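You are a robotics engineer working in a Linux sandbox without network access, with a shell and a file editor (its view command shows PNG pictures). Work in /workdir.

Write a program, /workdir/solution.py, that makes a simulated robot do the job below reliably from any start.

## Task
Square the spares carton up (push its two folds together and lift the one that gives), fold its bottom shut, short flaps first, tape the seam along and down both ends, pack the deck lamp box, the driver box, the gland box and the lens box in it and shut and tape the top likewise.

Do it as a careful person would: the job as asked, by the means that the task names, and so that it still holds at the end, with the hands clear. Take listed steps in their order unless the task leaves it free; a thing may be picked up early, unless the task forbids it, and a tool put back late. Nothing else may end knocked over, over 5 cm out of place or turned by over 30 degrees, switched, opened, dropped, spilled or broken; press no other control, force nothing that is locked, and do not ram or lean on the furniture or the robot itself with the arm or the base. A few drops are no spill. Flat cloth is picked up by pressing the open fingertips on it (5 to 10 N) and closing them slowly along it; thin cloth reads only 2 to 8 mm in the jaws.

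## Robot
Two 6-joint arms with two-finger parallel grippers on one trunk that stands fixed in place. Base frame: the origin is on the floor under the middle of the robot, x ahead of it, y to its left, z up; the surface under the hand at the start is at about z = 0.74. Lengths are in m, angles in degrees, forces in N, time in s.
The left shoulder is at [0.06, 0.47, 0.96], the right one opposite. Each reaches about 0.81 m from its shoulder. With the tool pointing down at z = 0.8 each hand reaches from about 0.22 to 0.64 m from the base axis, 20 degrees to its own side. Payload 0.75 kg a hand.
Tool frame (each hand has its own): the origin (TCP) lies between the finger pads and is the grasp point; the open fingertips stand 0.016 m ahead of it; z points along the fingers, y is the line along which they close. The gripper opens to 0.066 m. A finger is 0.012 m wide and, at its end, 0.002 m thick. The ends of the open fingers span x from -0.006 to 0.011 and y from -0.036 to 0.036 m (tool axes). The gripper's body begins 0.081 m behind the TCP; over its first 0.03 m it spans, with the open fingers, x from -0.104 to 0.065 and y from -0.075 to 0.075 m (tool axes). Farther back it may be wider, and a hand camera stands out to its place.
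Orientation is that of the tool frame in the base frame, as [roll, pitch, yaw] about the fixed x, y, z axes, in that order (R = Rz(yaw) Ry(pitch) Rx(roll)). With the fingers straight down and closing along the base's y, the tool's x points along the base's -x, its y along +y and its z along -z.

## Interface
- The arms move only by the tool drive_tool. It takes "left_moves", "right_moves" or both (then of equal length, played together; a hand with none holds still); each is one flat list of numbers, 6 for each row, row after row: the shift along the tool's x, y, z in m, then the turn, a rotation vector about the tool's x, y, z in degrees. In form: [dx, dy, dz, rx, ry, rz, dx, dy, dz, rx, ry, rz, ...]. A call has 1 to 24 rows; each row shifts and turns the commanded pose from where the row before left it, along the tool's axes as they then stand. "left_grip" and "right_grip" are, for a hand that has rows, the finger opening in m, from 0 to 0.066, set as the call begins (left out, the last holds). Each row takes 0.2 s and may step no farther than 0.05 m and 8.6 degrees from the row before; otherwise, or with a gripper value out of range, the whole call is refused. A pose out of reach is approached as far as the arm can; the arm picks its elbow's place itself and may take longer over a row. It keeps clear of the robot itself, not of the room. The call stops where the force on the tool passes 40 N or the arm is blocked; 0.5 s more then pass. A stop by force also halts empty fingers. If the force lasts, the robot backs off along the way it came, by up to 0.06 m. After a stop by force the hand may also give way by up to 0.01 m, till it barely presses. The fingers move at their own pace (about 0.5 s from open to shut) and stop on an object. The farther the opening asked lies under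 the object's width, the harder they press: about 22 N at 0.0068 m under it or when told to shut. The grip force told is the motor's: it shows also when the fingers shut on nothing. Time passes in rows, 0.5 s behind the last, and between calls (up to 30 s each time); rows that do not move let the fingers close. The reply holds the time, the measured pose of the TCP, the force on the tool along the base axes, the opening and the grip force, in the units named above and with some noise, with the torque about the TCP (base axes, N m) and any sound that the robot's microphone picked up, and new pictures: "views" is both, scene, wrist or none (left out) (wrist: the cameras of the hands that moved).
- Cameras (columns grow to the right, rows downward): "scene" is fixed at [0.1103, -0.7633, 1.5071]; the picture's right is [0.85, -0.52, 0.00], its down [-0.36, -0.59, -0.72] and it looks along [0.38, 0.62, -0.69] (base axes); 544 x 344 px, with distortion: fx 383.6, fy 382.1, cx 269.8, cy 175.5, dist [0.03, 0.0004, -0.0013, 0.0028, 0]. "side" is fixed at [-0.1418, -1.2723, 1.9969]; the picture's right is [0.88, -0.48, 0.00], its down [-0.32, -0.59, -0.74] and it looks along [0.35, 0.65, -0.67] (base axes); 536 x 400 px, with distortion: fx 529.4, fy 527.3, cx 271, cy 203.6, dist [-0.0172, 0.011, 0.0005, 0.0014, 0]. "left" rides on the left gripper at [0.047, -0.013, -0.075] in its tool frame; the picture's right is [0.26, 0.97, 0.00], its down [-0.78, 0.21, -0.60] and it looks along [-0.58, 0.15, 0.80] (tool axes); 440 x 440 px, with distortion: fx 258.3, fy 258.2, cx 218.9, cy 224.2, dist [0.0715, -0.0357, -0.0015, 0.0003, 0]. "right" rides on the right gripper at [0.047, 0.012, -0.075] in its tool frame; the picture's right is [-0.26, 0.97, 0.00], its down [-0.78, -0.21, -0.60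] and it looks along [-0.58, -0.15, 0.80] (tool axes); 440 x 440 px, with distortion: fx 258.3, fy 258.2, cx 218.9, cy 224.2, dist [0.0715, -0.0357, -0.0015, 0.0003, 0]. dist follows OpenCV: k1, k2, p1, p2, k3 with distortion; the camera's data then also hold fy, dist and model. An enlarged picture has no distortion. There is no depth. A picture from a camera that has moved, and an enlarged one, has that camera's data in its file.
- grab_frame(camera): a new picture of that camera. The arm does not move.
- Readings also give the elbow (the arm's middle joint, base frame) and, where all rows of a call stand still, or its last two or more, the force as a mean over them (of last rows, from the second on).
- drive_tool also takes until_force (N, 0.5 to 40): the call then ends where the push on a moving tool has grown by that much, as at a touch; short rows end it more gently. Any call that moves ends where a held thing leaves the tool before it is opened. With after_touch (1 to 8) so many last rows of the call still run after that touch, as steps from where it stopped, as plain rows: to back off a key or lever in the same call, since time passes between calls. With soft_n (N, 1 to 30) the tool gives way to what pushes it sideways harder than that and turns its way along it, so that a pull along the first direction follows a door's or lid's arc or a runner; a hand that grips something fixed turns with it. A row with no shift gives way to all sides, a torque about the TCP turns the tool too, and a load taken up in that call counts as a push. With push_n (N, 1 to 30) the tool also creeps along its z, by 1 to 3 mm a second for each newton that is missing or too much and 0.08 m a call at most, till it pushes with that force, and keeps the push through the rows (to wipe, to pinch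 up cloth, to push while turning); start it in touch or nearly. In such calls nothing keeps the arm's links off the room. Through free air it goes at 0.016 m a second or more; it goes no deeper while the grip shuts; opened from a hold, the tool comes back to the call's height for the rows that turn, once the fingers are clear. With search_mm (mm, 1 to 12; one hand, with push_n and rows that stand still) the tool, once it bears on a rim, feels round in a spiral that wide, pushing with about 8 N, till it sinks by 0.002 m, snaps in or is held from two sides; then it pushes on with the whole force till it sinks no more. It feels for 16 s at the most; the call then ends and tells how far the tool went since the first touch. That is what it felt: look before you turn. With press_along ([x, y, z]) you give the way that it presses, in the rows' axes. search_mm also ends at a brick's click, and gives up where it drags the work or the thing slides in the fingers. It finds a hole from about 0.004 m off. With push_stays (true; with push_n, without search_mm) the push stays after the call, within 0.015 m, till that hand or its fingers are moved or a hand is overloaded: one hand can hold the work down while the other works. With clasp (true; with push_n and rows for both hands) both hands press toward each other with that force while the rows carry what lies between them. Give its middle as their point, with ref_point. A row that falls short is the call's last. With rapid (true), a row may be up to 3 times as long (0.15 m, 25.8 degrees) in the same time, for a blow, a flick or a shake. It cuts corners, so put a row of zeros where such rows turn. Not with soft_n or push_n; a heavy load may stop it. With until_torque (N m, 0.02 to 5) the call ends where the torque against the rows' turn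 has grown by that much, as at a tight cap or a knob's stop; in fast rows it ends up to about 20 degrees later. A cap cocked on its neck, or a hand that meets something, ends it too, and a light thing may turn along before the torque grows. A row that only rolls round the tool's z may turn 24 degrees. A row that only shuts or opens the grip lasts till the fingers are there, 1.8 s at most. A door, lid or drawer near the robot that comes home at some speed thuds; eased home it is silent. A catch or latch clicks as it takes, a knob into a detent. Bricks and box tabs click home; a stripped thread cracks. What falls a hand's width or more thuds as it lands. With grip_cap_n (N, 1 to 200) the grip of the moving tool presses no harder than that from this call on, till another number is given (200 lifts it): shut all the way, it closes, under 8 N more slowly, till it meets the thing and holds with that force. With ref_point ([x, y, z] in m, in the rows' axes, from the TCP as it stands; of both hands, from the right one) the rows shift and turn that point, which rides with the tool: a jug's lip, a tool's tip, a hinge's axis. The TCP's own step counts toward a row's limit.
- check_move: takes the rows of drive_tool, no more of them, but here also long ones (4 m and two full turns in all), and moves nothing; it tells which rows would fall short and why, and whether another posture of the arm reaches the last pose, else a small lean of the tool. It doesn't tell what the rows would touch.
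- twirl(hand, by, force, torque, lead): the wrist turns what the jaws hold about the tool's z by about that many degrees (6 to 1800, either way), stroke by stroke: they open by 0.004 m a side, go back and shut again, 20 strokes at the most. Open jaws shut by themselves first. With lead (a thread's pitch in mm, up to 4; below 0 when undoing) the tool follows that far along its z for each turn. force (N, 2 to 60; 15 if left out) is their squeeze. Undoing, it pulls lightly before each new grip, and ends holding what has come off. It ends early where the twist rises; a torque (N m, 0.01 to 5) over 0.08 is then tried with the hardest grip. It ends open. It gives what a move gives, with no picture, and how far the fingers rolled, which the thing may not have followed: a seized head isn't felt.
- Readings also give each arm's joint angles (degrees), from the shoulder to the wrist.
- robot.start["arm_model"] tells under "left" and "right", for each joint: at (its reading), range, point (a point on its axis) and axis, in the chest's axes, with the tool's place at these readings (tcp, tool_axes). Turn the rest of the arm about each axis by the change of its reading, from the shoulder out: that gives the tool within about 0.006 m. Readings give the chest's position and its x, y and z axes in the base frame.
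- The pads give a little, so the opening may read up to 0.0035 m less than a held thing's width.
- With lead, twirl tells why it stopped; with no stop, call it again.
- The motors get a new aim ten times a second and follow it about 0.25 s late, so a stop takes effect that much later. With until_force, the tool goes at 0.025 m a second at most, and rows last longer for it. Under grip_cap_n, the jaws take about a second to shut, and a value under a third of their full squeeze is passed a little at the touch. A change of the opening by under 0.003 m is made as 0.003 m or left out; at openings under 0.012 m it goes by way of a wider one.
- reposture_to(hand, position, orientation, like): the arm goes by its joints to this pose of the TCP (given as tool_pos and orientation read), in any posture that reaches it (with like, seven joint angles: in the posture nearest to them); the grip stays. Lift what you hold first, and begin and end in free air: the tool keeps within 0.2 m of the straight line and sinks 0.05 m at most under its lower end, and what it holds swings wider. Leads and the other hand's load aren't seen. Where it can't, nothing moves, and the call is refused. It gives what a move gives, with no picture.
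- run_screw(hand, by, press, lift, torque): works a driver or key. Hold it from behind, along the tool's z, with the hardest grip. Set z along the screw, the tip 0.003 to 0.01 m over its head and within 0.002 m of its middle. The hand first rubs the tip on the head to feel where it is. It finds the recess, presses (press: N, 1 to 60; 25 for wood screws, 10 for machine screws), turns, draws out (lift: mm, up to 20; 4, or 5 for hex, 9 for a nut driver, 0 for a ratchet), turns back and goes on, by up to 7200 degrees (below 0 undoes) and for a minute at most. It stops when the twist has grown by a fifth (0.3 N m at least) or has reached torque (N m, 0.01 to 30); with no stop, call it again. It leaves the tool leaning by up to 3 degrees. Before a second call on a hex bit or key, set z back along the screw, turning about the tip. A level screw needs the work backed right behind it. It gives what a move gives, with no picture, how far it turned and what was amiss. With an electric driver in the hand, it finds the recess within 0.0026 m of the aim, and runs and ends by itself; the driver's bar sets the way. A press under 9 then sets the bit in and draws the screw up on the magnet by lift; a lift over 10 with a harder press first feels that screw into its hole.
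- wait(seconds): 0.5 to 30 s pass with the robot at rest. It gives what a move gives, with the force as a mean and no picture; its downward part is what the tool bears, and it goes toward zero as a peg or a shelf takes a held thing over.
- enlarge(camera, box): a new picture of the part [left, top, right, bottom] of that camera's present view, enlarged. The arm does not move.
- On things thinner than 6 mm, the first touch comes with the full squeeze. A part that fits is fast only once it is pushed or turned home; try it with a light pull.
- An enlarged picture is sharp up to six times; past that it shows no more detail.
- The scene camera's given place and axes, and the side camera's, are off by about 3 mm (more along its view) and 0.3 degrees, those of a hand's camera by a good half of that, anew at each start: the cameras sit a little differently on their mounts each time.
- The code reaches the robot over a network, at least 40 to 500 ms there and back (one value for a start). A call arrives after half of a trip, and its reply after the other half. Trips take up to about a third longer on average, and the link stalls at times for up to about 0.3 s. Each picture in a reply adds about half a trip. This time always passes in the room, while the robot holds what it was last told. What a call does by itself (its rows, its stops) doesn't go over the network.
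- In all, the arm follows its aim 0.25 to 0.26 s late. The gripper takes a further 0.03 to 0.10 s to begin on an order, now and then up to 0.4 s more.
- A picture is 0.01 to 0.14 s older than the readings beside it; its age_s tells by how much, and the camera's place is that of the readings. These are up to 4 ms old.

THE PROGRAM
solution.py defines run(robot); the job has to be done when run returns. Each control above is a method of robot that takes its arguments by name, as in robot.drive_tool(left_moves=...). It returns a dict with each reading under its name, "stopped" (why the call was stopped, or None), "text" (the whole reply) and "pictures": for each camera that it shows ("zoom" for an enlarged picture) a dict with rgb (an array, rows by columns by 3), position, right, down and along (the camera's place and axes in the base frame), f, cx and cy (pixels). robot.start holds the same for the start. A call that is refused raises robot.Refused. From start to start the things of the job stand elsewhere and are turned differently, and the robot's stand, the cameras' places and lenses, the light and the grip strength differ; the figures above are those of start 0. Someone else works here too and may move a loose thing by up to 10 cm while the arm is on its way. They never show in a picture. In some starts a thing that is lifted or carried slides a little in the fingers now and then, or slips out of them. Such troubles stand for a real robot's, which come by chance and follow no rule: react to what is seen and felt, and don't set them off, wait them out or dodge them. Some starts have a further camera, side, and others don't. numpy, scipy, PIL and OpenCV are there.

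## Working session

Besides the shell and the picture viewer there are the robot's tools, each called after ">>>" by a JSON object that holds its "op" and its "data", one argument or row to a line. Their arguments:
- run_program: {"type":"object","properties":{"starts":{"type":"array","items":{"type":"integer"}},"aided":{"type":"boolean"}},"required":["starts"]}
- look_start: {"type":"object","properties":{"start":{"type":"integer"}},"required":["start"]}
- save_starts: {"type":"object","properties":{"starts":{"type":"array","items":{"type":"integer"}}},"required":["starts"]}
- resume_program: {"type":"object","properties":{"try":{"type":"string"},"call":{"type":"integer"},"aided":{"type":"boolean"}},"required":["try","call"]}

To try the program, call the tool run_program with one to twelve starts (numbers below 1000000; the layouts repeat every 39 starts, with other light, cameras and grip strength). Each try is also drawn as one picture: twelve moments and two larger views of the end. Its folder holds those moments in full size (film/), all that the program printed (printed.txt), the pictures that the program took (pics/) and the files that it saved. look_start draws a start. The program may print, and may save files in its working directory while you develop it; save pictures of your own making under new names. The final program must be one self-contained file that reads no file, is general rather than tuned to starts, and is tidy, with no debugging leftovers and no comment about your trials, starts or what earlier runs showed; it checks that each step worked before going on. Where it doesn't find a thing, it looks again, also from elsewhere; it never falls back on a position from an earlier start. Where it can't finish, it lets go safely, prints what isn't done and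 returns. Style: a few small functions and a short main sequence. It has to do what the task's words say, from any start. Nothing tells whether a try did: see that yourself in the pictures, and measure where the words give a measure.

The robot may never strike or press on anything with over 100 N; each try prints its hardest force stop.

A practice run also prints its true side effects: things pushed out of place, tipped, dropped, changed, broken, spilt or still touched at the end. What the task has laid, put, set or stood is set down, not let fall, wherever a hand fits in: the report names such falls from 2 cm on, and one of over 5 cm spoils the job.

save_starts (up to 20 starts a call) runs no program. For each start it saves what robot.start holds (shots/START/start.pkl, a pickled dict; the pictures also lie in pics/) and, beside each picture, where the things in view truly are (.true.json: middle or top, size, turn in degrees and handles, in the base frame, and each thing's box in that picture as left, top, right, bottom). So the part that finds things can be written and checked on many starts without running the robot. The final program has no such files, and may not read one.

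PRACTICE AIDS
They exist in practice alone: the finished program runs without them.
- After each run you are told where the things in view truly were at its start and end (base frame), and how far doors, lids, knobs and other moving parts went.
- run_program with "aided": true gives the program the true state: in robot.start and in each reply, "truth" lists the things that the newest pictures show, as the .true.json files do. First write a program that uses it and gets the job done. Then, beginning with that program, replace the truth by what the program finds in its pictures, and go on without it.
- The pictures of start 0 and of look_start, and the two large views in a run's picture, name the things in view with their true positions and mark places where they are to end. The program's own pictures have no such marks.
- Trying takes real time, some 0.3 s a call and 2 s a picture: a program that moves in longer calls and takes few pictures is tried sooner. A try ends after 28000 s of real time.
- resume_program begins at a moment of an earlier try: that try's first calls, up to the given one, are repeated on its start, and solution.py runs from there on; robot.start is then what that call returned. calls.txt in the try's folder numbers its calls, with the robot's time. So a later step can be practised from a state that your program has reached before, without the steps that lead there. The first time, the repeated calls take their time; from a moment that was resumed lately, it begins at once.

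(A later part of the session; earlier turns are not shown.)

```bash
cd /workdir/dev; cat steps.py
```

```text
# ------------------------------------------------------------------- steps

def for_both(path_of):
    return {hand: path_of(hand) for hand in HANDS}


def part(paths, start, end=None):
    return {hand: path[start:end] for hand, path in paths.items()}


def hover(grasp):
    return moved(grasp, 0.03 * Z - 0.08 * grasp[1][:, 2])


def close_in(rig, hand, place, spot, grasp_at, lift):
    """Put the open fingers round a thing, after a look from just above; gives its place and the grasp."""
    grasp = grasp_at(place)
    for _ in range(3):
        rig.travel(**{hand: [hover(grasp), up(grasp, 0.05), grasp, up(grasp, lift)]})
        open_fingers(rig, hand)
        aimed, place = grasp, spot(rig.look(hand), place[:2] - 0.15, place[:2] + 0.15)
        grasp = None if place is None else grasp_at(place)
        if grasp is None:
            break
        if steps_between(aimed, grasp, 0.02, 15) == 1:
            rig.move(**{hand: [up(grasp, 0.05), grasp]}, step=0.025)
            rig.settle(**{hand: grasp})
            return place, grasp
    raise Stopped("a thing is no longer where it was seen")


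def drag_flat(rig, flat):
    """Press on the flat carton and slide it to where both hands can work on it."""
    places = [flat.toward(SQUARING_PLACE, share) for share in np.linspace(0, 1, 6)]
    path = [tips(c.at(-0.06, 0, 0.012), aim(c.az - 30, 72)) for c in places]
    rig.travel(right=[up(path[0], 0.1), *path])
    rig.move(right=up(path[0], 0.015))
    rig.move(right=[up(pose, -0.012) for pose in path], step=0.02, turn=4)
    rig.shift(right=Z * 0.1)


def fold_hook(flat, angle, ahead, down, lean=28):
    """Right fingertip at the flat carton's free fold, once that is lifted by the angle."""
    point = flat.at(ahead - 0.112 - 0.15 * cos(angle), -0.02, 0.15 * sin(angle) + 0.002 - down)
    axes = spin(-flat.along * lean) @ aim(flat.az, 88, -45)
    return tips(point + 0.033 * axes[:, 1] * np.sign(axes[:, 1] @ flat.along) + 0.006 * axes[:, 0], axes)


def square_up(rig, flat):
    """The left hand backs one fold; the right pushes the other toward it, lifts it and bends it past square."""
    def backing(el, back=0.0, height=0.0):
        return tips(flat.at(0.111 + back, 0, height), aim(flat.az + 180, el))

    low = {"left": backing(72, 0.024), "right": fold_hook(flat, 0, -0.021, 0.002)}
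    rig.travel(left=[up(low["left"], 0.1), low["left"]],
               right=[up(low["right"], 0.1), low["right"], fold_hook(flat, 90, 0, 0, 12), fold_hook(flat, 135, 0, 0, 12)])
    rig.move(**for_both(lambda hand: up(low[hand], 0.015)))
    rig.move(left=up(low["left"], -0.003), right=up(low["right"], -0.005), step=0.007)
    left, right = (rig.at(hand)[0][2] - low[hand][0][2] + 0.001 for hand in HANDS)

    def hooks(*rows):
        return [up(fold_hook(flat, *row), right) for row in rows]

    rig.move(left=up(low["left"], left), right=up(low["right"], right))
    rig.move(left=backing(72, 0, left), step=0.01, right=hooks(
        (0, 0, 0.002), *[(angle, ahead, 0.002) for angle, ahead in (
            (0, 0.018), (7, 0.018), (15, 0.015), (20, 0.013), (30, 0.01), (40, 0.008), (50, 0.007))]))
    rig.move(left=[backing(el, 0, left + 0.001 * i) for i, el in enumerate((62, 54, 48, 45), 1)], step=0.01,
             right=hooks((60, 0.006, 0.002, 24), (70, 0.005, 0.005, 18), (80, 0.004, 0.01, 12), (88, 0.002, 0.016, 12)))
    rig.move(left=[moved(rig.goal("left"), out * flat.along + rise * Z) for out, rise in ((0.03, 0.01), (0.13, 0.15))])
    rig.move(right=hooks(*[(angle, 0.002, 0.016, 12) for angle in (100, 110, 120, 130, 135)]), step=0.01, rest=15)
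    rig.move(right=hooks(*[(angle, 0, 0.008, 12) for angle in (125, 115, 105, 95)],
                         (85, 0, -0.01, 12), (80, 0, -0.06, 12)), step=0.01)


CLASP_POINT = ((0, 0.09), (0, 0.128), (-0.02, 0.09))


def tumble(rig, carton, place):
    """Clasp the end walls, lift the carton, roll it forward by a quarter turn and set it down at the place."""
    stance = carton.stance
    offset = vec(*CLASP_POINT[stance]) - (0, MIDDLE_HEIGHT[stance])
    wide, high = ((-0.127, 0.127), (-0.077, 0.077), (-0.127, 0.053))[stance], ((-0.077, 0.077), (-0.127, 0.053))[stance % 2]

    def pose(hand, share, gap, lift=0.0):
        c, angle = carton.toward(place, share), 90 * share
        roll = np.array([[cos(angle), sin(angle)], [-sin(angle), cos(angle)]])
        across, height = roll @ offset - (0, min(roll[1] @ corner for corner in itertools.product(wide, high)))
        axes = aim(c.az + 180, 12) if hand == "left" else spin(c.along * (angle - 55)) @ aim(c.az, 12)
        return tips(c.at(END[hand] * gap / 2, across, height + lift), axes)

    paths = for_both(lambda hand: [
        pose(hand, 0, 0.4, 0.12), pose(hand, 0, 0.29), pose(hand, 0, 0.24), pose(hand, 0, 0.211),
        *[pose(hand, share, 0.211, 0.025) for share in np.linspace(0, 1, 7)],
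        pose(hand, 1, 0.211), pose(hand, 1, 0.29), pose(hand, 1, 0.4, 0.12)])
    rig.travel(**paths)
    rig.move(**part(paths, 1, 3), grips={"left": 0, "right": OPEN})
    rig.move(**part(paths, 3, 4), step=0.007)
    rig.move(**part(paths, 4, 11), step=0.02, turn=5)
    rig.move(**part(paths, 11, 13), step=0.01)
    rig.move(**part(paths, 13))


def slide(rig, carton, place):
    """Pinch both upright short flaps and slide the carton to the place."""
    def pinch(hand, share):
        c = carton.toward(place, share)
        return tips(c.at(END[hand] * 0.121, 0, c.rim + 0.044), spin(-c.across * END[hand] * 12) @ aim(c.az - 90, 90))

    paths = for_both(lambda hand: [up(pinch(hand, 0), 0.07), *[pinch(hand, share) for share in np.linspace(0, 1, 5)],
                                   up(pinch(hand, 1), 0.07)])
    rig.travel(**paths)
    rig.move(**part(paths, 1, 2), grips=for_both(lambda hand: OPEN), step=0.02)
    rig.grip(left=0, right=0)
    rig.move(**part(paths, 2, 6), step=0.015, turn=4)
    rig.grip(left=OPEN, right=OPEN)
    rig.move(**part(paths, 6))


def on_flap(hinge, inward, angle, radius, off):
    """A point off the outside of a flap that is folded inward by the angle."""
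    return hinge + radius * (Z * cos(angle) + inward * sin(angle)) + off * (Z * sin(angle) - inward * cos(angle))


def fold_short_flaps(rig, carton):
    """Bend both short flaps well past flat, so that they stay down when they spring back."""
    def pose(hand, angle, el, radius=0.042, off=0.005):
        inward = -END[hand] * carton.along
        return tips(on_flap(carton.at(END[hand] * 0.112, 0, carton.rim - 0.004), inward, angle, radius, off),
                    aim(azimuth(inward), el, 55))

    paths = for_both(lambda hand: [up(pose(hand, 0, 50, 0.055, 0.035), 0.06), *[pose(hand, *row) for row in (
        (0, 50, 0.055, 0.03), (0, 50, 0.055), (25, 50, 0.052), (50, 55, 0.048), (75, 62, 0.045), (100, 68), (120, 72),
        (136, 76), (149, 82), (110, 72), (85, 72), (80, 72, 0.042, 0.125))]])
    rig.travel(**paths)
    rig.move(**part(paths, 1, 2), grips=for_both(lambda hand: 0))
    rig.move(**part(paths, 2, 10), step=0.01, turn=4)
    rig.call("wait", seconds=5)
    rig.move(**part(paths, 10, 12), step=0.012, turn=4)
    rig.move(**part(paths, 12))


def fold_long_flaps(rig, carton):
    """Fold both long flaps flat; they spring back half way."""
    def pose(hand, angle, off=0.007):
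        hinge = carton.at(0, END[hand] * 0.076, carton.rim)
        return tips(on_flap(hinge, -END[hand] * carton.across, angle, 0.052, off),
                    aim(carton.az + 160, 45, 90) if hand == "left" else aim(carton.az - 20, 55, 90))

    paths = for_both(lambda hand: [
        up(pose(hand, 0, 0.037), 0.07), pose(hand, 0, 0.032),
        *[pose(hand, angle) for angle in (0, 12, 25, 40, 55, 72, 88, 70, 45)], up(pose(hand, 30, 0.027), 0.06)])
    rig.travel(**paths)
    rig.move(**part(paths, 1, 2), grips=for_both(lambda hand: 0))
    folded = rig.follow(**part(paths, 2, 9))
    rig.call("wait", seconds=3)
    rig.move(**part(paths, 9, 11), step=0.012)
    rig.move(**part(paths, 11))
    return folded


# ---------------------------------------------------------------- tape gun

GUN_MIDDLE, GUN_MASS, GUN_SQUEEZE = vec(0.02, 0, 0), 0.43, 24
WALL, LEG = 0.126, 0.046


class Roller:
    """The roller of the held tape gun. Its rows give its place along the seam, its height over the top,
    and how the handle leans ahead and aside."""

    def __init__(self, rig, carton, grasp):
        self.rig, self.carton, self.grasp, self.row = rig, carton, grasp, vec(-0.17, 0.035, -40, 0)

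    def pose(self, row):
        c, (along, height, lean, aside) = self.carton, row
        axes = spin(c.along * aside) @ spin(-c.across * lean) @ np.column_stack([-Z, -c.along, -c.across])
        return c.at(along, 0, c.rim + 0.002 + height) + axes @ (self.grasp[0] - ROLLER), axes @ self.grasp[1]

    def path(self, *rows):
        return [self.pose(row) for a, b in zip((self.row, *rows), rows)
                for row in np.linspace(a, b, int(abs(b[2] - a[2]) / 8) + 2)[1:]]

    def go(self, *rows, step=0.008):
        """Follow the rows; tells whether tape was heard to come off the roll."""
        self.rig.heard = ""
        self.rig.move(right=self.path(*rows), step=step, turn=4.5)
        self.row = vec(*rows[-1])
        return "rip" in self.rig.heard

    def nudge(self, along=0.0, height=0.0):
        return self.go(self.row + (along, height, 0, 0))

    def height(self):
        (point, axes), (at, turn) = self.rig.at("right"), self.grasp
        return (point + axes @ turn.T @ (ROLLER - at))[2] - self.carton.at(0, 0, self.carton.rim + 0.002)[2]


def on_gun(place, grasp=GUN_GRASP):
    return vec(*place[:2], GUN_HEIGHT) + spin(Z * place[2]) @ grasp[0], spin(Z * place[2]) @ grasp[1]


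def holds_gun(rig):
    return rig.arms["right"].load[0] and 0.017 < rig.width("right") < 0.036


def take_gun(rig, place):
    """Pick the gun up by its handle; gives the place where it lay."""
    place, grasp = close_in(rig, "right", place, spot_gun, on_gun, 0.3)
    rig.grip(right=0, squeeze=GUN_SQUEEZE)
    if not 0.019 < rig.width("right") < 0.027:
        raise Stopped("the fingers missed the tape gun's handle")
    rig.arms["right"].load = (GUN_MASS, GUN_GRASP[1].T @ (GUN_MIDDLE - GUN_GRASP[0]))
    rig.move(right=up(grasp, 0.15), step=0.015)
    rig.move(right=up(grasp, 0.3), step=0.025)
    return place


def carrying(azimuth, pitch=10):
    """Joint angles that hold the right hand high, its jaws pointing upward by the pitch."""
    return vec(azimuth, -25, 125, 0, -10 - pitch, 0)


def right_the_gun(rig, carton):
    """Point the jaws upward till the drooping gun has sunk square to them, and bring it to the carton."""
    roller, pitch = Roller(rig, carton, GUN_GRASP), 58
    for _ in range(3):
        rig.swing("right", carrying(0, pitch))
        rig.call("wait", seconds=1.5)
        rig.reposture("right", *roller.path(roller.row, (-WALL, -LEG, -65, 6), (0, 0, 0, 0), (WALL, 0, 78, 15)))
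        roller.grasp = see_held_gun(rig, carton)
        droop = np.degrees(np.arcsin(roller.grasp[1][0, 2]))
        if droop < 4:
            return roller
        pitch = min(pitch + droop + 5, 88)
    raise Stopped("the tape gun sits askew in the hand")


def return_gun(rig, place):
    pose = on_gun(place)
    rig.swing("right", carrying(rig.arms["right"].q[0] - 10))
    rig.swing("right", carrying(0))
    rig.reposture("right", up(pose, 0.3), pose)
    rig.move(right=up(pose, 0.16), step=0.03)
    rig.move(right=up(pose, 0.002), step=0.01)
    rig.arms["right"].load = NO_LOAD
    rig.move(right=pose)
    rig.grip(right=OPEN)
    rig.move(right=up(pose, 0.15))


def hold_flaps(rig, carton):
    """Press both long flaps flat with the open left fingers, either side of the seam."""
    path = [tips(carton.at(0.01, 0, carton.rim + height), aim(carton.az + 180, 45)) for height in (0.1, 0.055, -0.03)]
    rig.travel(left=path)
    rig.move(left=path[1], grips={"left": OPEN})
    rig.move(left=path[2], step=0.008)
    if rig.at("left")[0][2] > path[2][0][2] + 0.046:
        raise Stopped("the flaps don't lie flat")


def hold_aside(rig, carton):
    """Move the left hand's hold off the seam, out of the roller's way."""
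    def pose(along, across, height):
        return tips(carton.at(along, across, carton.rim + height), aim(carton.az + 118, 38))

    rig.move(left=[up(rig.goal("left"), 0.07), pose(0.07, 0.07, 0.04), pose(0.04, 0.058, 0.02)], grips={"left": 0})
    rig.move(left=pose(0.04, 0.058, -0.03), step=0.01)


def tape_first_end(roller):
    """Push the roller against the near end till the tape takes, roll it up the wall and onto the top."""
    lean = -62 if roller.carton.stance == UPRIGHT else -70
    roller.go(roller.row, (-WALL - 0.02, -LEG, lean, 6), step=0.02)
    roller.nudge(0.019) or any(roller.nudge(0.003) for _ in range(9))
    along = roller.row[0] + 0.003
    roller.go((along, -LEG, lean, 6), (along + 0.001, -0.025, -70, 6), (along + 0.002, 0, -70, 6),
              (-0.112, 0.022, -65, 0), (-0.11, 0.022, 0, 0), (-0.104, 0.02, 0, 0))


def tape_along(roller, to):
    """Bear down on the roller and run it along the seam."""
    for _ in range(4):
        missing = 0.013 - (roller.height() - roller.row[1])
        if missing > 0.002:
            roller.nudge(height=-missing)
    roller.go((to, roller.row[1], 0, 0))


def tape_second_end(rig, roller):
    """Push the roller against the far end: the gun turns in the jaws, so that it runs down the wall. Then cut."""
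    shut = rig.width("right")
    roller.go((0.1, 0.011, 10, 0), (0.108, 0.011, 65, 0), (0.13, 0.005, 78, 8), (0.136, -0.013, 78, 15), (0.106, -0.013, 78, 15))
    while roller.row[0] > 0.07 and rig.width("right") < shut + 0.0034:
        roller.nudge(-0.006)
    roller.grasp, roller.row = (roller.grasp[0], spin(Z * 15) @ roller.grasp[1]), vec(WALL + 0.01, -LEG, 60, 15)
    roller.go((0.16, -0.035, 55, 5), (0.2, -0.035, 35, -5), (0.25, -0.03, 15, -5), (0.19, 0.03, 5, 0), step=0.012)


def lay_tape(rig, carton):
    roller = right_the_gun(rig, carton)
    hold_flaps(rig, carton)
    tape_first_end(roller)
    tape_along(roller, -0.05)
    hold_aside(rig, carton)
    tape_along(roller, 0.03)
    tape_along(roller, 0.098)
    tape_second_end(rig, roller)


# ------------------------------------------------------------------- boxes

PARKING_Y, PACKING_EL, FLOOR = 0.285, 65, 0.008
# In the carton: where each box comes down, where it is slid to, and its place across.
PACKING = {"lens box": (0.028, 0.028, 0.022), "deck lamp box": (-0.028, 0.026, 0.036),
           "gland box": (0.026, 0.026, -0.031), "driver box": (-0.031, -0.031, 0.026)}


def box_grasp(name, place, els=(90, 80, 70, 60, 50), ahead=0.0, height=0.012):
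    """The best grasp across the box that the left arm reaches, if any."""
    options = []
    for el, turn in itertools.product(els, range(0, 360, 90 if name == "deck lamp box" else 180)):
        az = place[2] + turn
        grasp = tips(vec(*place[:2], TABLE + height) + ahead * heading(az), aim(az, el))
        if stretch("left", grasp) < 0.588 and best_posture("left", [hover(grasp), up(grasp, 0.05), grasp])[0] > 4:
            options.append((abs(wrap(az - azimuth(grasp[0] - SHOULDER["left"]))) / 20 - el, grasp))
    return min(options, key=lambda o: o[0])[1] if options else None


def packing_grasp(name, place):
    return box_grasp(name, place, [PACKING_EL], 0.036 - abs(PACKING[name][2]), BOXES[name][2] - 0.011)


def take_box(rig, name, place, grasp_at, lift):
    grasp = close_in(rig, "left", place, partial(spot_box, name), partial(grasp_at, name), lift)[1]
    rig.grip(left=0)
    if not -0.005 < rig.width("left") - BOXES[name][1] < 0.004:
        raise Stopped(f"the fingers missed the {name}")
    return grasp


def shove_nearer(rig, name, place):
    """Put fingers behind a box that the left hand can't get round, and slide it toward the left arm."""
    start, size = vec(*place[:2], TABLE + 0.014), BOXES[name]
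    way = heading(azimuth(SHOULDER["left"] - start))
    behind = 0.025 + (size[0] * abs(way @ heading(place[2])) + size[1] * abs(way @ heading(place[2] + 90))) / 2
    length = np.clip(norm((SHOULDER["left"] - start)[:2]) - 0.54, 0.06, 0.15)
    for el, hand in itertools.product((70, 60, 50, 44, 38), HANDS):
        ahead = heading(azimuth(start - SHOULDER[hand])) * (0.015 if hand == "right" else 0)
        first, last = (tips(start + ahead + far * way, aim(azimuth(start + far * way - SHOULDER[hand]), el))
                       for far in (-behind, length - 0.02))
        path = [up(first, 0.09), first, last, up(moved(last, -0.01 * way), 0.1)]
        if max(stretch(hand, pose) for pose in path) < 0.592:
            rig.travel(**{hand: path})
            rig.move(**{hand: path[1:3]}, step=0.015, grips={hand: 0.035 if hand == "left" else 0})
            rig.move(**{hand: path[3]})
            return rig.travel(right=[HOME["right"]])
    raise Failed(f"the {name} is out of reach")


def park(rig, name, boxes):
    """Stand the box out of the carton's way, by the left arm; gives its new place."""
    if box_grasp(name, boxes[name]) is None:
        return shove_nearer(rig, name, boxes[name])
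    grasp = take_box(rig, name, boxes[name], box_grasp, 0.08)
    x = max(np.arange(0.28, 0.6, 0.005), key=lambda x: min(0.082, 0.082, *[
        norm((x, PARKING_Y) - place[:2]) for other, place in boxes.items() if other != name]))
    put = tips(vec(x, PARKING_Y, TABLE + 0.013), aim(-90, -np.degrees(np.arcsin(np.clip(grasp[1][2, 2], -1, 1)))))
    rig.move(left=up(grasp, 0.08))
    rig.travel(left=[up(put, 0.08), put])
    rig.move(left=[up(put, 0.015), put], step=0.015)
    rig.grip(left=OPEN)
    rig.move(left=up(put, 0.1))
    return vec(x, PARKING_Y, 90)


def pack(rig, name, place, carton):
    """Set the box down in the carton, clear of where the short flaps will be bent in."""
    first, last, across = PACKING[name]
    side, height = np.sign(across), max(FLOOR + BOXES[name][2] - 0.011, 0.028)

    def pose(along, lift):
        return tips(carton.at(along, side * 0.036, height + lift), aim(carton.az - 90 * side, PACKING_EL))

    way = [pose(first, 0.19), pose(first, 0.02), pose(first, 0.003), pose(last, 0.002)]
    rig.move(left=up(take_box(rig, name, place, packing_grasp, 0.2), 0.2))
    rig.travel(left=way)
    rig.move(left=way[1], step=0.025)
    rig.move(left=way[2:], step=0.01)
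    rig.grip(left=BOXES[name][1] + 0.008)
    rig.move(left=pose(last, 0.18), step=0.025)
    return True
```

```bash
cd /workdir/dev; cat dbg.py aid.py lg.sh sh.sh looks.py lab.py; tail -5 ../solution.py
```

```text
# ---- DEV
import glob, json, pickle, copy, os, sys, traceback
np.set_printoptions(precision=3,suppress=True,linewidth=170)
_log=open('log.txt','w')
def log(*a):
    _log.write(' '.join(str(x) for x in a)+'\n'); _log.flush()
def truth(r):
    return {t['name'].replace('spares carton ',''):t for t in r.get('truth',[])}
def state(r):
    T=truth(r); o=[]
    for k,v in sorted(T.items()):
        if 'now' in v and abs(v['now'])>2 and k!='back wall' and not (k=='left wall' and 'right wall' in T): o.append('%s %.0f'%(''.join(w[0] for w in k.split()),v['now']))
    c=T.get('spares carton')
    return '| '+' '.join(o)+(' c%s y%d t%d'%(str(c['centre']).replace(' ',''),c['yaw'],c['tilt']) if c else '')
def mm(v): return str(np.round(np.array(v)*1e3).astype(int).tolist()).replace(' ','')
class Dev(Rig):
    quiet=True; tag=''
    def __init__(s,robot):
        super().__init__(robot); s.hist=[]; s.T={}; s.mem={}; s.n=0; s.used=[]
        r=s.reading
        if r['t']>0:
            best=None
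            for f in sorted(glob.glob('../*/hist.pkl'))[::-1][:60]:
                for e in pickle.load(open(f,'rb')):
                    d=abs(e['t']-r['t'])*0.01+sum(np.abs(np.array(r[h+'_tool_pos'])-e[h]).sum() for h in HANDS)
                    if best is None or d<=best[0]+1e-9 and (f==best[2] or d<best[0]-1e-9): best=(d,e,f)
            e=best[1]; log('resumed %.4f'%best[0],best[2],'call',e['n']); s.mem=e['mem']; s.T=e['T']; s.n=e['n']
            for h in HANDS: s.arms[h].__dict__.update(e['arms'][h])
        s.note()
    def note(s):
        r=s.reading; s.T.update(truth(r))
        s.hist.append(copy.deepcopy(dict(t=r['t'],n=s.n,left=r['left_tool_pos'],right=r['right_tool_pos'],used=s.used,q={h:np.delete(r[h+'_joint angles'],2) for h in HANDS},F={h:r[h+'_ft_force']+r[h+'_ft_torque'] for h in HANDS},arms={h:s.arms[h].__dict__ for h in HANDS},mem=s.mem,T=s.T)))
    def flush(s): pickle.dump(s.hist,open('hist.pkl','wb'))
    def call(s,name,**k):
        try: r=super().call(name,**k)
        except s.robot.Refused as e: 'no way' in str(e) or log('   ! refused',str(e)[:160]); raise
        s.n+=1; s.T.update(truth(r))
        for l in r['text'].split('\n'):
            if 'reach' in l or 'sound' in l or 'hear' in l and l.replace('rip','').replace('snap','').strip(' ,')!='heard:': log('   ! #%d'%s.n,l[:150])
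        if name=='wait': s.note()
        return r
    def tell(s,hands,what=''):
        r=s.reading; s.used=list(hands); s.note()
        if not s.quiet or r['stopped']: log('#%d%s'%(s.n,what),*['%s%s e%s F%s%s'%(h[0].upper(),mm(s.at(h)[0]),mm(s.at(h)[0]-s.goal(h)[0]),mm(s.force(h)/1e3),'' if s.width(h)>0.065 else ' w%.0f'%(s.width(h)*1e3)) for h in hands],(r['stopped'] or '')[:170],state(r))
    def move(s,**k):
        for h in HANDS:
            if h in k:
                m=leeway(h,[s.goal(h)]+(k[h] if isinstance(k[h],list) else [k[h]]),s.arms[h].q)
                if m<2: log('   ! leeway',h,m)
        try: super().move(**k)
        finally: s.tell([h for h in HANDS if h in k])
    def swing(s,hand,q):
        try: super().swing(hand,q)
        finally:
            if s.hist[-1]['n']!=s.n: s.tell([hand],' jump')
        d=joints_in(s.reading,hand)+s.arms[hand].errors[:6]-q
        if np.abs(d).max()>5: log('   ! swing off',d.round())
    def look(s,camera):
        r=s.robot.grab_frame(camera=camera); s.T.update(truth(r)); s.n+=1
        v=View(r['pictures'][camera]); q=None
        if camera in HANDS: q=joints_in(s.reading,camera); v.mount(camera,q); v.correct(s.arms[camera].errors)
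        pickle.dump(dict(cam=camera,pic=r['pictures'][camera],q=q,errors=None if q is None else s.arms[camera].errors,T=s.T,n=s.n,mem=s.mem,tag=s.tag,hands={h:s.at(h) for h in HANDS}),open('look%03d.pkl'%s.n,'wb'))
        return v
    def sv(s,n,r,c='zoom'):
        p=r['pictures'][c]
        cv2.imwrite(n+'.png', p['rgb'][:,:,::-1])
        json.dump({k:(v.tolist() if hasattr(v,'tolist') else v) for k,v in p.items() if k!='rgb'},open(n+'.json','w'))
    def snap(s,n,cam):
        r=s.robot.grab_frame(camera=cam); s.n+=1; s.sv(n,r,cam); s.T.update(truth(r)); return r
    def zoom(s,n,cam,P,half=0.2):
        c=s.mem.get(cam) if cam in ('scene','side') else None
        if c is None:
            c=s.robot.grab_frame(camera=cam)['pictures'][cam]; s.n+=1
            if cam in ('scene','side'): s.mem[cam]={**c,'rgb':np.zeros(c['rgb'].shape[:2]+(0,))}
        d=np.array(P,float)-c['position']; z=d@c['along']
        u,v=c['cx']+c['f']*(d@c['right'])/z, c['cy']+c['f']*(d@c['down'])/z
        H,W=c['rgb'].shape[:2]; half=min(half*c['f']/norm(d),W/2); hh=half*H/W
        u=min(max(u,half),W-half); v=min(max(v,hh),H-hh)
        r=s.robot.enlarge(camera=cam,box=[int(u-half),int(v-hh),int(u+half),int(v+hh)]); s.n+=1; s.sv(n,r); s.T.update(truth(r)); return r
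def stages(robot,*fs):
    b=RIG[0]=Dev(robot)
    try:
        for f in fs:
            b.tag=f.__name__; log('==',f.__name__,'after call',b.n,'t',b.reading['t']); f(b); b.note(); b.flush()
    except Exception: log(*[l.strip()[:110] for l in traceback.format_exc().split('\n') if l[:4]!='    '][2:])
    b.flush()
def true_carton(b,stance):
    l,r=vec(*b.T['left wall']['centre']),vec(*b.T['right wall']['centre'])
    return Carton(stance,*(l+r)[:2]/2,azimuth(l-r))
def gun_truth(b,G0):
    t=b.T['red tape gun']; c=vec(*t['centre']); hp=vec(*t['handles'][0])
    mk=lambda w: G0@spin(Y*w[1])@spin(vec(w[0],0,w[2]))
    def res(w):
        G=mk(w)
        return np.r_[(c+G@vec(-0.0935,-0.017,0)-hp)/0.0007,(np.degrees(np.arccos(np.clip(G[2,2],-1,1)))-t['tilt'])/0.4,wrap(azimuth(G[:,0])-t['yaw'])*np.hypot(*G[:2,0])/0.4,w/(1.5,60,3)]
    return c,mk(least_squares(res,np.ones(3)).x)
Q=[0]; RIG=[None]
def wrapf(name):
    def deco(g):
        f=globals()[name]
        globals()[name]=lambda *a,**k:g(f,*a,**k)
    return deco
def safe(f):
    try: return f()
    except Exception as e: return ''
@wrapf('best_fit')
def _(f,*a,**k):
    r=f(*a,**k); Q[0]=r[1]; return r
@wrapf('spot_box')
def _(f,n,v,*a):
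    p=f(n,v,*a); b=RIG[0]; t=b.T.get(n)
    log('  box#%d'%b.n,n[:4],'hover' if a else '',*(('NONE',t and t['centre']) if p is None else (mm(p[:2]),'%.0f'%p[2],'q%.2f'%Q[0],safe(lambda:'err %s %.0f t%d'%(mm(p[:2]-t['centre'][:2]),wrap(p[2]-t['yaw']-(90 if n=='gland box' else 0),90 if 'lamp' in n else 180),t['tilt'])))))
    return p
@wrapf('spot_gun')
def _(f,v,*a):
    p=f(v,*a); b=RIG[0]; t=b.T.get('red tape gun')
    log('  gun#%d'%b.n,'hover' if a else '',*(('NONE q%.2f'%Q[0],t and t['centre']) if p is None else (mm(p[:2]),'%.0f'%p[2],'q%.2f'%Q[0],safe(lambda:'err %s %.0f'%(mm(p[:2]-t['centre'][:2]),wrap(p[2]-t['yaw']))))))
    if p is None and a and t and LENIENT: return vec(*t['centre'][:2],t['yaw'])
    return p
def tell_grip(g): z=g[1][:,2]; return '%s el%.0f'%(mm(g[0]),np.degrees(np.arctan2(-z[2],z[0])))
@wrapf('see_held_gun')
def _(f,b,c):
    try: g=f(b,c)
    except Stopped:
        if not LENIENT: raise
        g=None
    if 'red tape gun' not in b.T: log('  held#%d'%b.n,tell_grip(g),'q%.2f'%Q[0]); return g
    p,R=b.at('right'); cc,G=gun_truth(b,R@GUN_GRASP[1].T); t=(G.T@(p-cc),G.T@R); rol=lambda g:R@g[1].T@(ROLLER-g[0])
    log('  held#%d'%b.n,g and tell_grip(g),'q%.2f'%Q[0],'true',tell_grip(t),g and mm(np.array([c.along,c.across,Z])@(rol(g)-rol(t))),'w%.1f'%(b.width('right')*1e3))
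    return t if LENIENT and (g is None or norm(rol(g)-rol(t))>0.015) else g
@wrapf('see_flat')
def _(f,b,c):
    c=f(b,c); t=b.T.get('spares carton')
    log('  flat#%d'%b.n,mm(c.place[:2]),'%.1f'%c.az,'q%.2f'%Q[0],safe(lambda:'err %s %.1f'%(mm(c.place[:2]-t['centre'][:2]),wrap(c.az-t['yaw']-180)))); return c
@wrapf('see_carton')
def _(f,b,*e):
    c=f(b,*e); t=safe(lambda:true_carton(b,c.stance))
    log('  carton#%d'%b.n,c.stance,mm(c.place[:2]),'%.1f'%c.az,np.round(c.flaps if c.stance%2 else c.shear).astype(int),'q%.2f'%Q[0],t and 'err %s %.1f'%(mm(c.place[:2]-t.place[:2]),c.az-t.az),state(dict(truth=b.T.values())).split(' c[')[0]); return c
@wrapf('is_taped')
def _(f,c):
    r=f(c); log('  taped',r,np.round(c.shares,2)); return r
@wrapf('tried')
def _(f,b,step,*a):
    log(' >#%d t%.0f'%(b.n,b.reading['t']),step.__name__,*[x for x in a if isinstance(x,str)]); return f(b,step,*a)
@wrapf('clear_hands')
def _(f,b): log('  CLEAR',sys.exc_info()[1]); return f(b)
@wrapf('tape_second_end')
def _(f,b,r):
    f(b,r); log('  ends',b.heard[-40:])
_nudge=Roller.nudge
def _n2(s,along=0.0,height=0.0):
    r=_nudge(s,along,height); NUD.append('%.0f/%.0f%s%s'%(s.row[0]*1e3,s.row[1]*1e3,'r' if r else '',' w%.1f'%(s.rig.width('right')*1e3) if s.rig.width('right')>0.0223 else '')); return r
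Roller.nudge=_n2; NUD=[]
@wrapf('return_gun')
def _(f,b,p): log('  nudges',', '.join(NUD)); NUD.clear(); return f(b,p)
LENIENT=False
def cur(b): return Carton(*b.mem['c'])
def keep(b,c): b.mem['c']=(c.stance,*c.place,c.shear,*c.flaps)
def s_cal(b):
    p=calibrate(b); t=b.T.get('spares carton'); keep(b,Carton(LYING,*p+(0,0,90)))
    log('  flat',mm(p[:2]),safe(lambda:'err %s %.1f'%(mm(p[:2]-t['centre'][:2]),p[2]-t['yaw']-90)))
def s_park(b): park_boxes(b)
def stage(f,*a):
    def s(b): keep(b,f(b,cur(b),*a))
    s.__name__=f.__name__; return s
def s_packed(b):
    c=true_carton(b,UPRIGHT)
    for m in BOXES:
        d=vec(*b.T[m]['centre'])-c.at(0,0,0); log('   ',m[:4],mm((d@c.along,d@c.across,d[2])),round(wrap(b.T[m]['yaw']-c.az,90)),b.T[m]['tilt'])
ALL=[s_cal,s_park,stage(open_up),stage(turn_over,(0.335,-0.05,90)),stage(bring,WORK_PLACE),stage(fold_shut),stage(tape),
     stage(turn_over,(0.355,-0.06,95),(0.335,-0.04,95)),stage(bring,PACKING_PLACE),stage(pack_boxes),lambda b:safe(lambda:s_packed(b)),stage(bring,WORK_PLACE),stage(fold_shut),stage(tape)]
#!/bin/bash
cd /workdir; d=$(ls -d runs/* | tail -1); echo $d; cat $d/log.txt | awk -F"|" '{if(NF>1 && $2==p) print $1; else print; if(NF>1)p=$2}' | grep -v "heard: rip"; tail -n 5 $d/printed.txt
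#!/bin/bash
cd /workdir; rm -f pics/t.png; d=$(ls -d runs/* | tail -1); c=$1; s=$2; shift; shift; f=""; for n in "$@"; do [ -f $d/$n.png ] && f="$f $d/$n.png"; done; python3 dev/grid.py $c $s $f
import sys,pickle,glob,cv2,numpy as np
exec(open('/workdir/dev/lab.py').read().replace("import sys,pickle,json,glob","import json"))
d=sys.argv[1]; d=sorted(glob.glob('/workdir/runs/*'))[-1] if d=='-' else '/workdir/runs/'+d
fs=sorted(glob.glob(d+'/look*.pkl'))
if len(sys.argv)==2: print([(f[-7:-4],pickle.load(open(f,'rb'))['cam'][0]) for f in fs]); sys.exit()
sheet([pickle.load(open(d+'/look%03d.pkl'%int(n),'rb'))['pic']['rgb'][:,:,::-1].copy() for n in sys.argv[4:]],int(sys.argv[2]),float(sys.argv[3]))
import sys,pickle,json,glob
exec(open('/workdir/dev/core.py').read()); exec(open('/workdir/dev/sight.py').read()); exec(open('/workdir/dev/survey.py').read()); sys.path.insert(0,'/workdir/dev'); from lay import things
np.set_printoptions(precision=3,suppress=True,linewidth=170)
def draw(view,panels,col=(0,255,0),im=None):
    if im is None: im=np.clip(view.rgb[:,:,::-1],0,255).astype(np.uint8).copy()
    u,v=view.pixels(edge_points(panels,40)[0])
    for a,b in zip(u,v):
        if 0<=a<im.shape[1]-1 and 0<=b<im.shape[0]-1: im[int(round(b)),int(round(a))]=col
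    return im
def sheet(ims,cols,sc=1,f='/workdir/pics/t.png'):
    ims=[cv2.resize(i,None,fx=sc,fy=sc,interpolation=cv2.INTER_AREA) for i in ims]
    H=max(i.shape[0] for i in ims);W=max(i.shape[1] for i in ims)
    ims=[cv2.copyMakeBorder(i,0,H-i.shape[0],0,W-i.shape[1],0) for i in ims]
    while len(ims)%cols: ims.append(ims[0]*0)
    cv2.imwrite(f,np.vstack([np.hstack(ims[i:i+cols]) for i in range(0,len(ims),cols)]))
        d=vec(*b.T[m]['centre'])-c.at(0,0,0); log('   ',m[:4],mm((d@c.along,d@c.across,d[2])),round(wrap(b.T[m]['yaw']-c.az,90)),b.T[m]['tilt'])
ALL=[s_cal,s_park,stage(open_up),stage(turn_over,(0.335,-0.05,90)),stage(bring,WORK_PLACE),stage(fold_shut),stage(tape),
     stage(turn_over,(0.355,-0.06,95),(0.335,-0.04,95)),stage(bring,PACKING_PLACE),stage(pack_boxes),lambda b:safe(lambda:s_packed(b)),stage(bring,WORK_PLACE),stage(fold_shut),stage(tape)]
LENIENT=True
def run(robot): stages(robot,*ALL)
```

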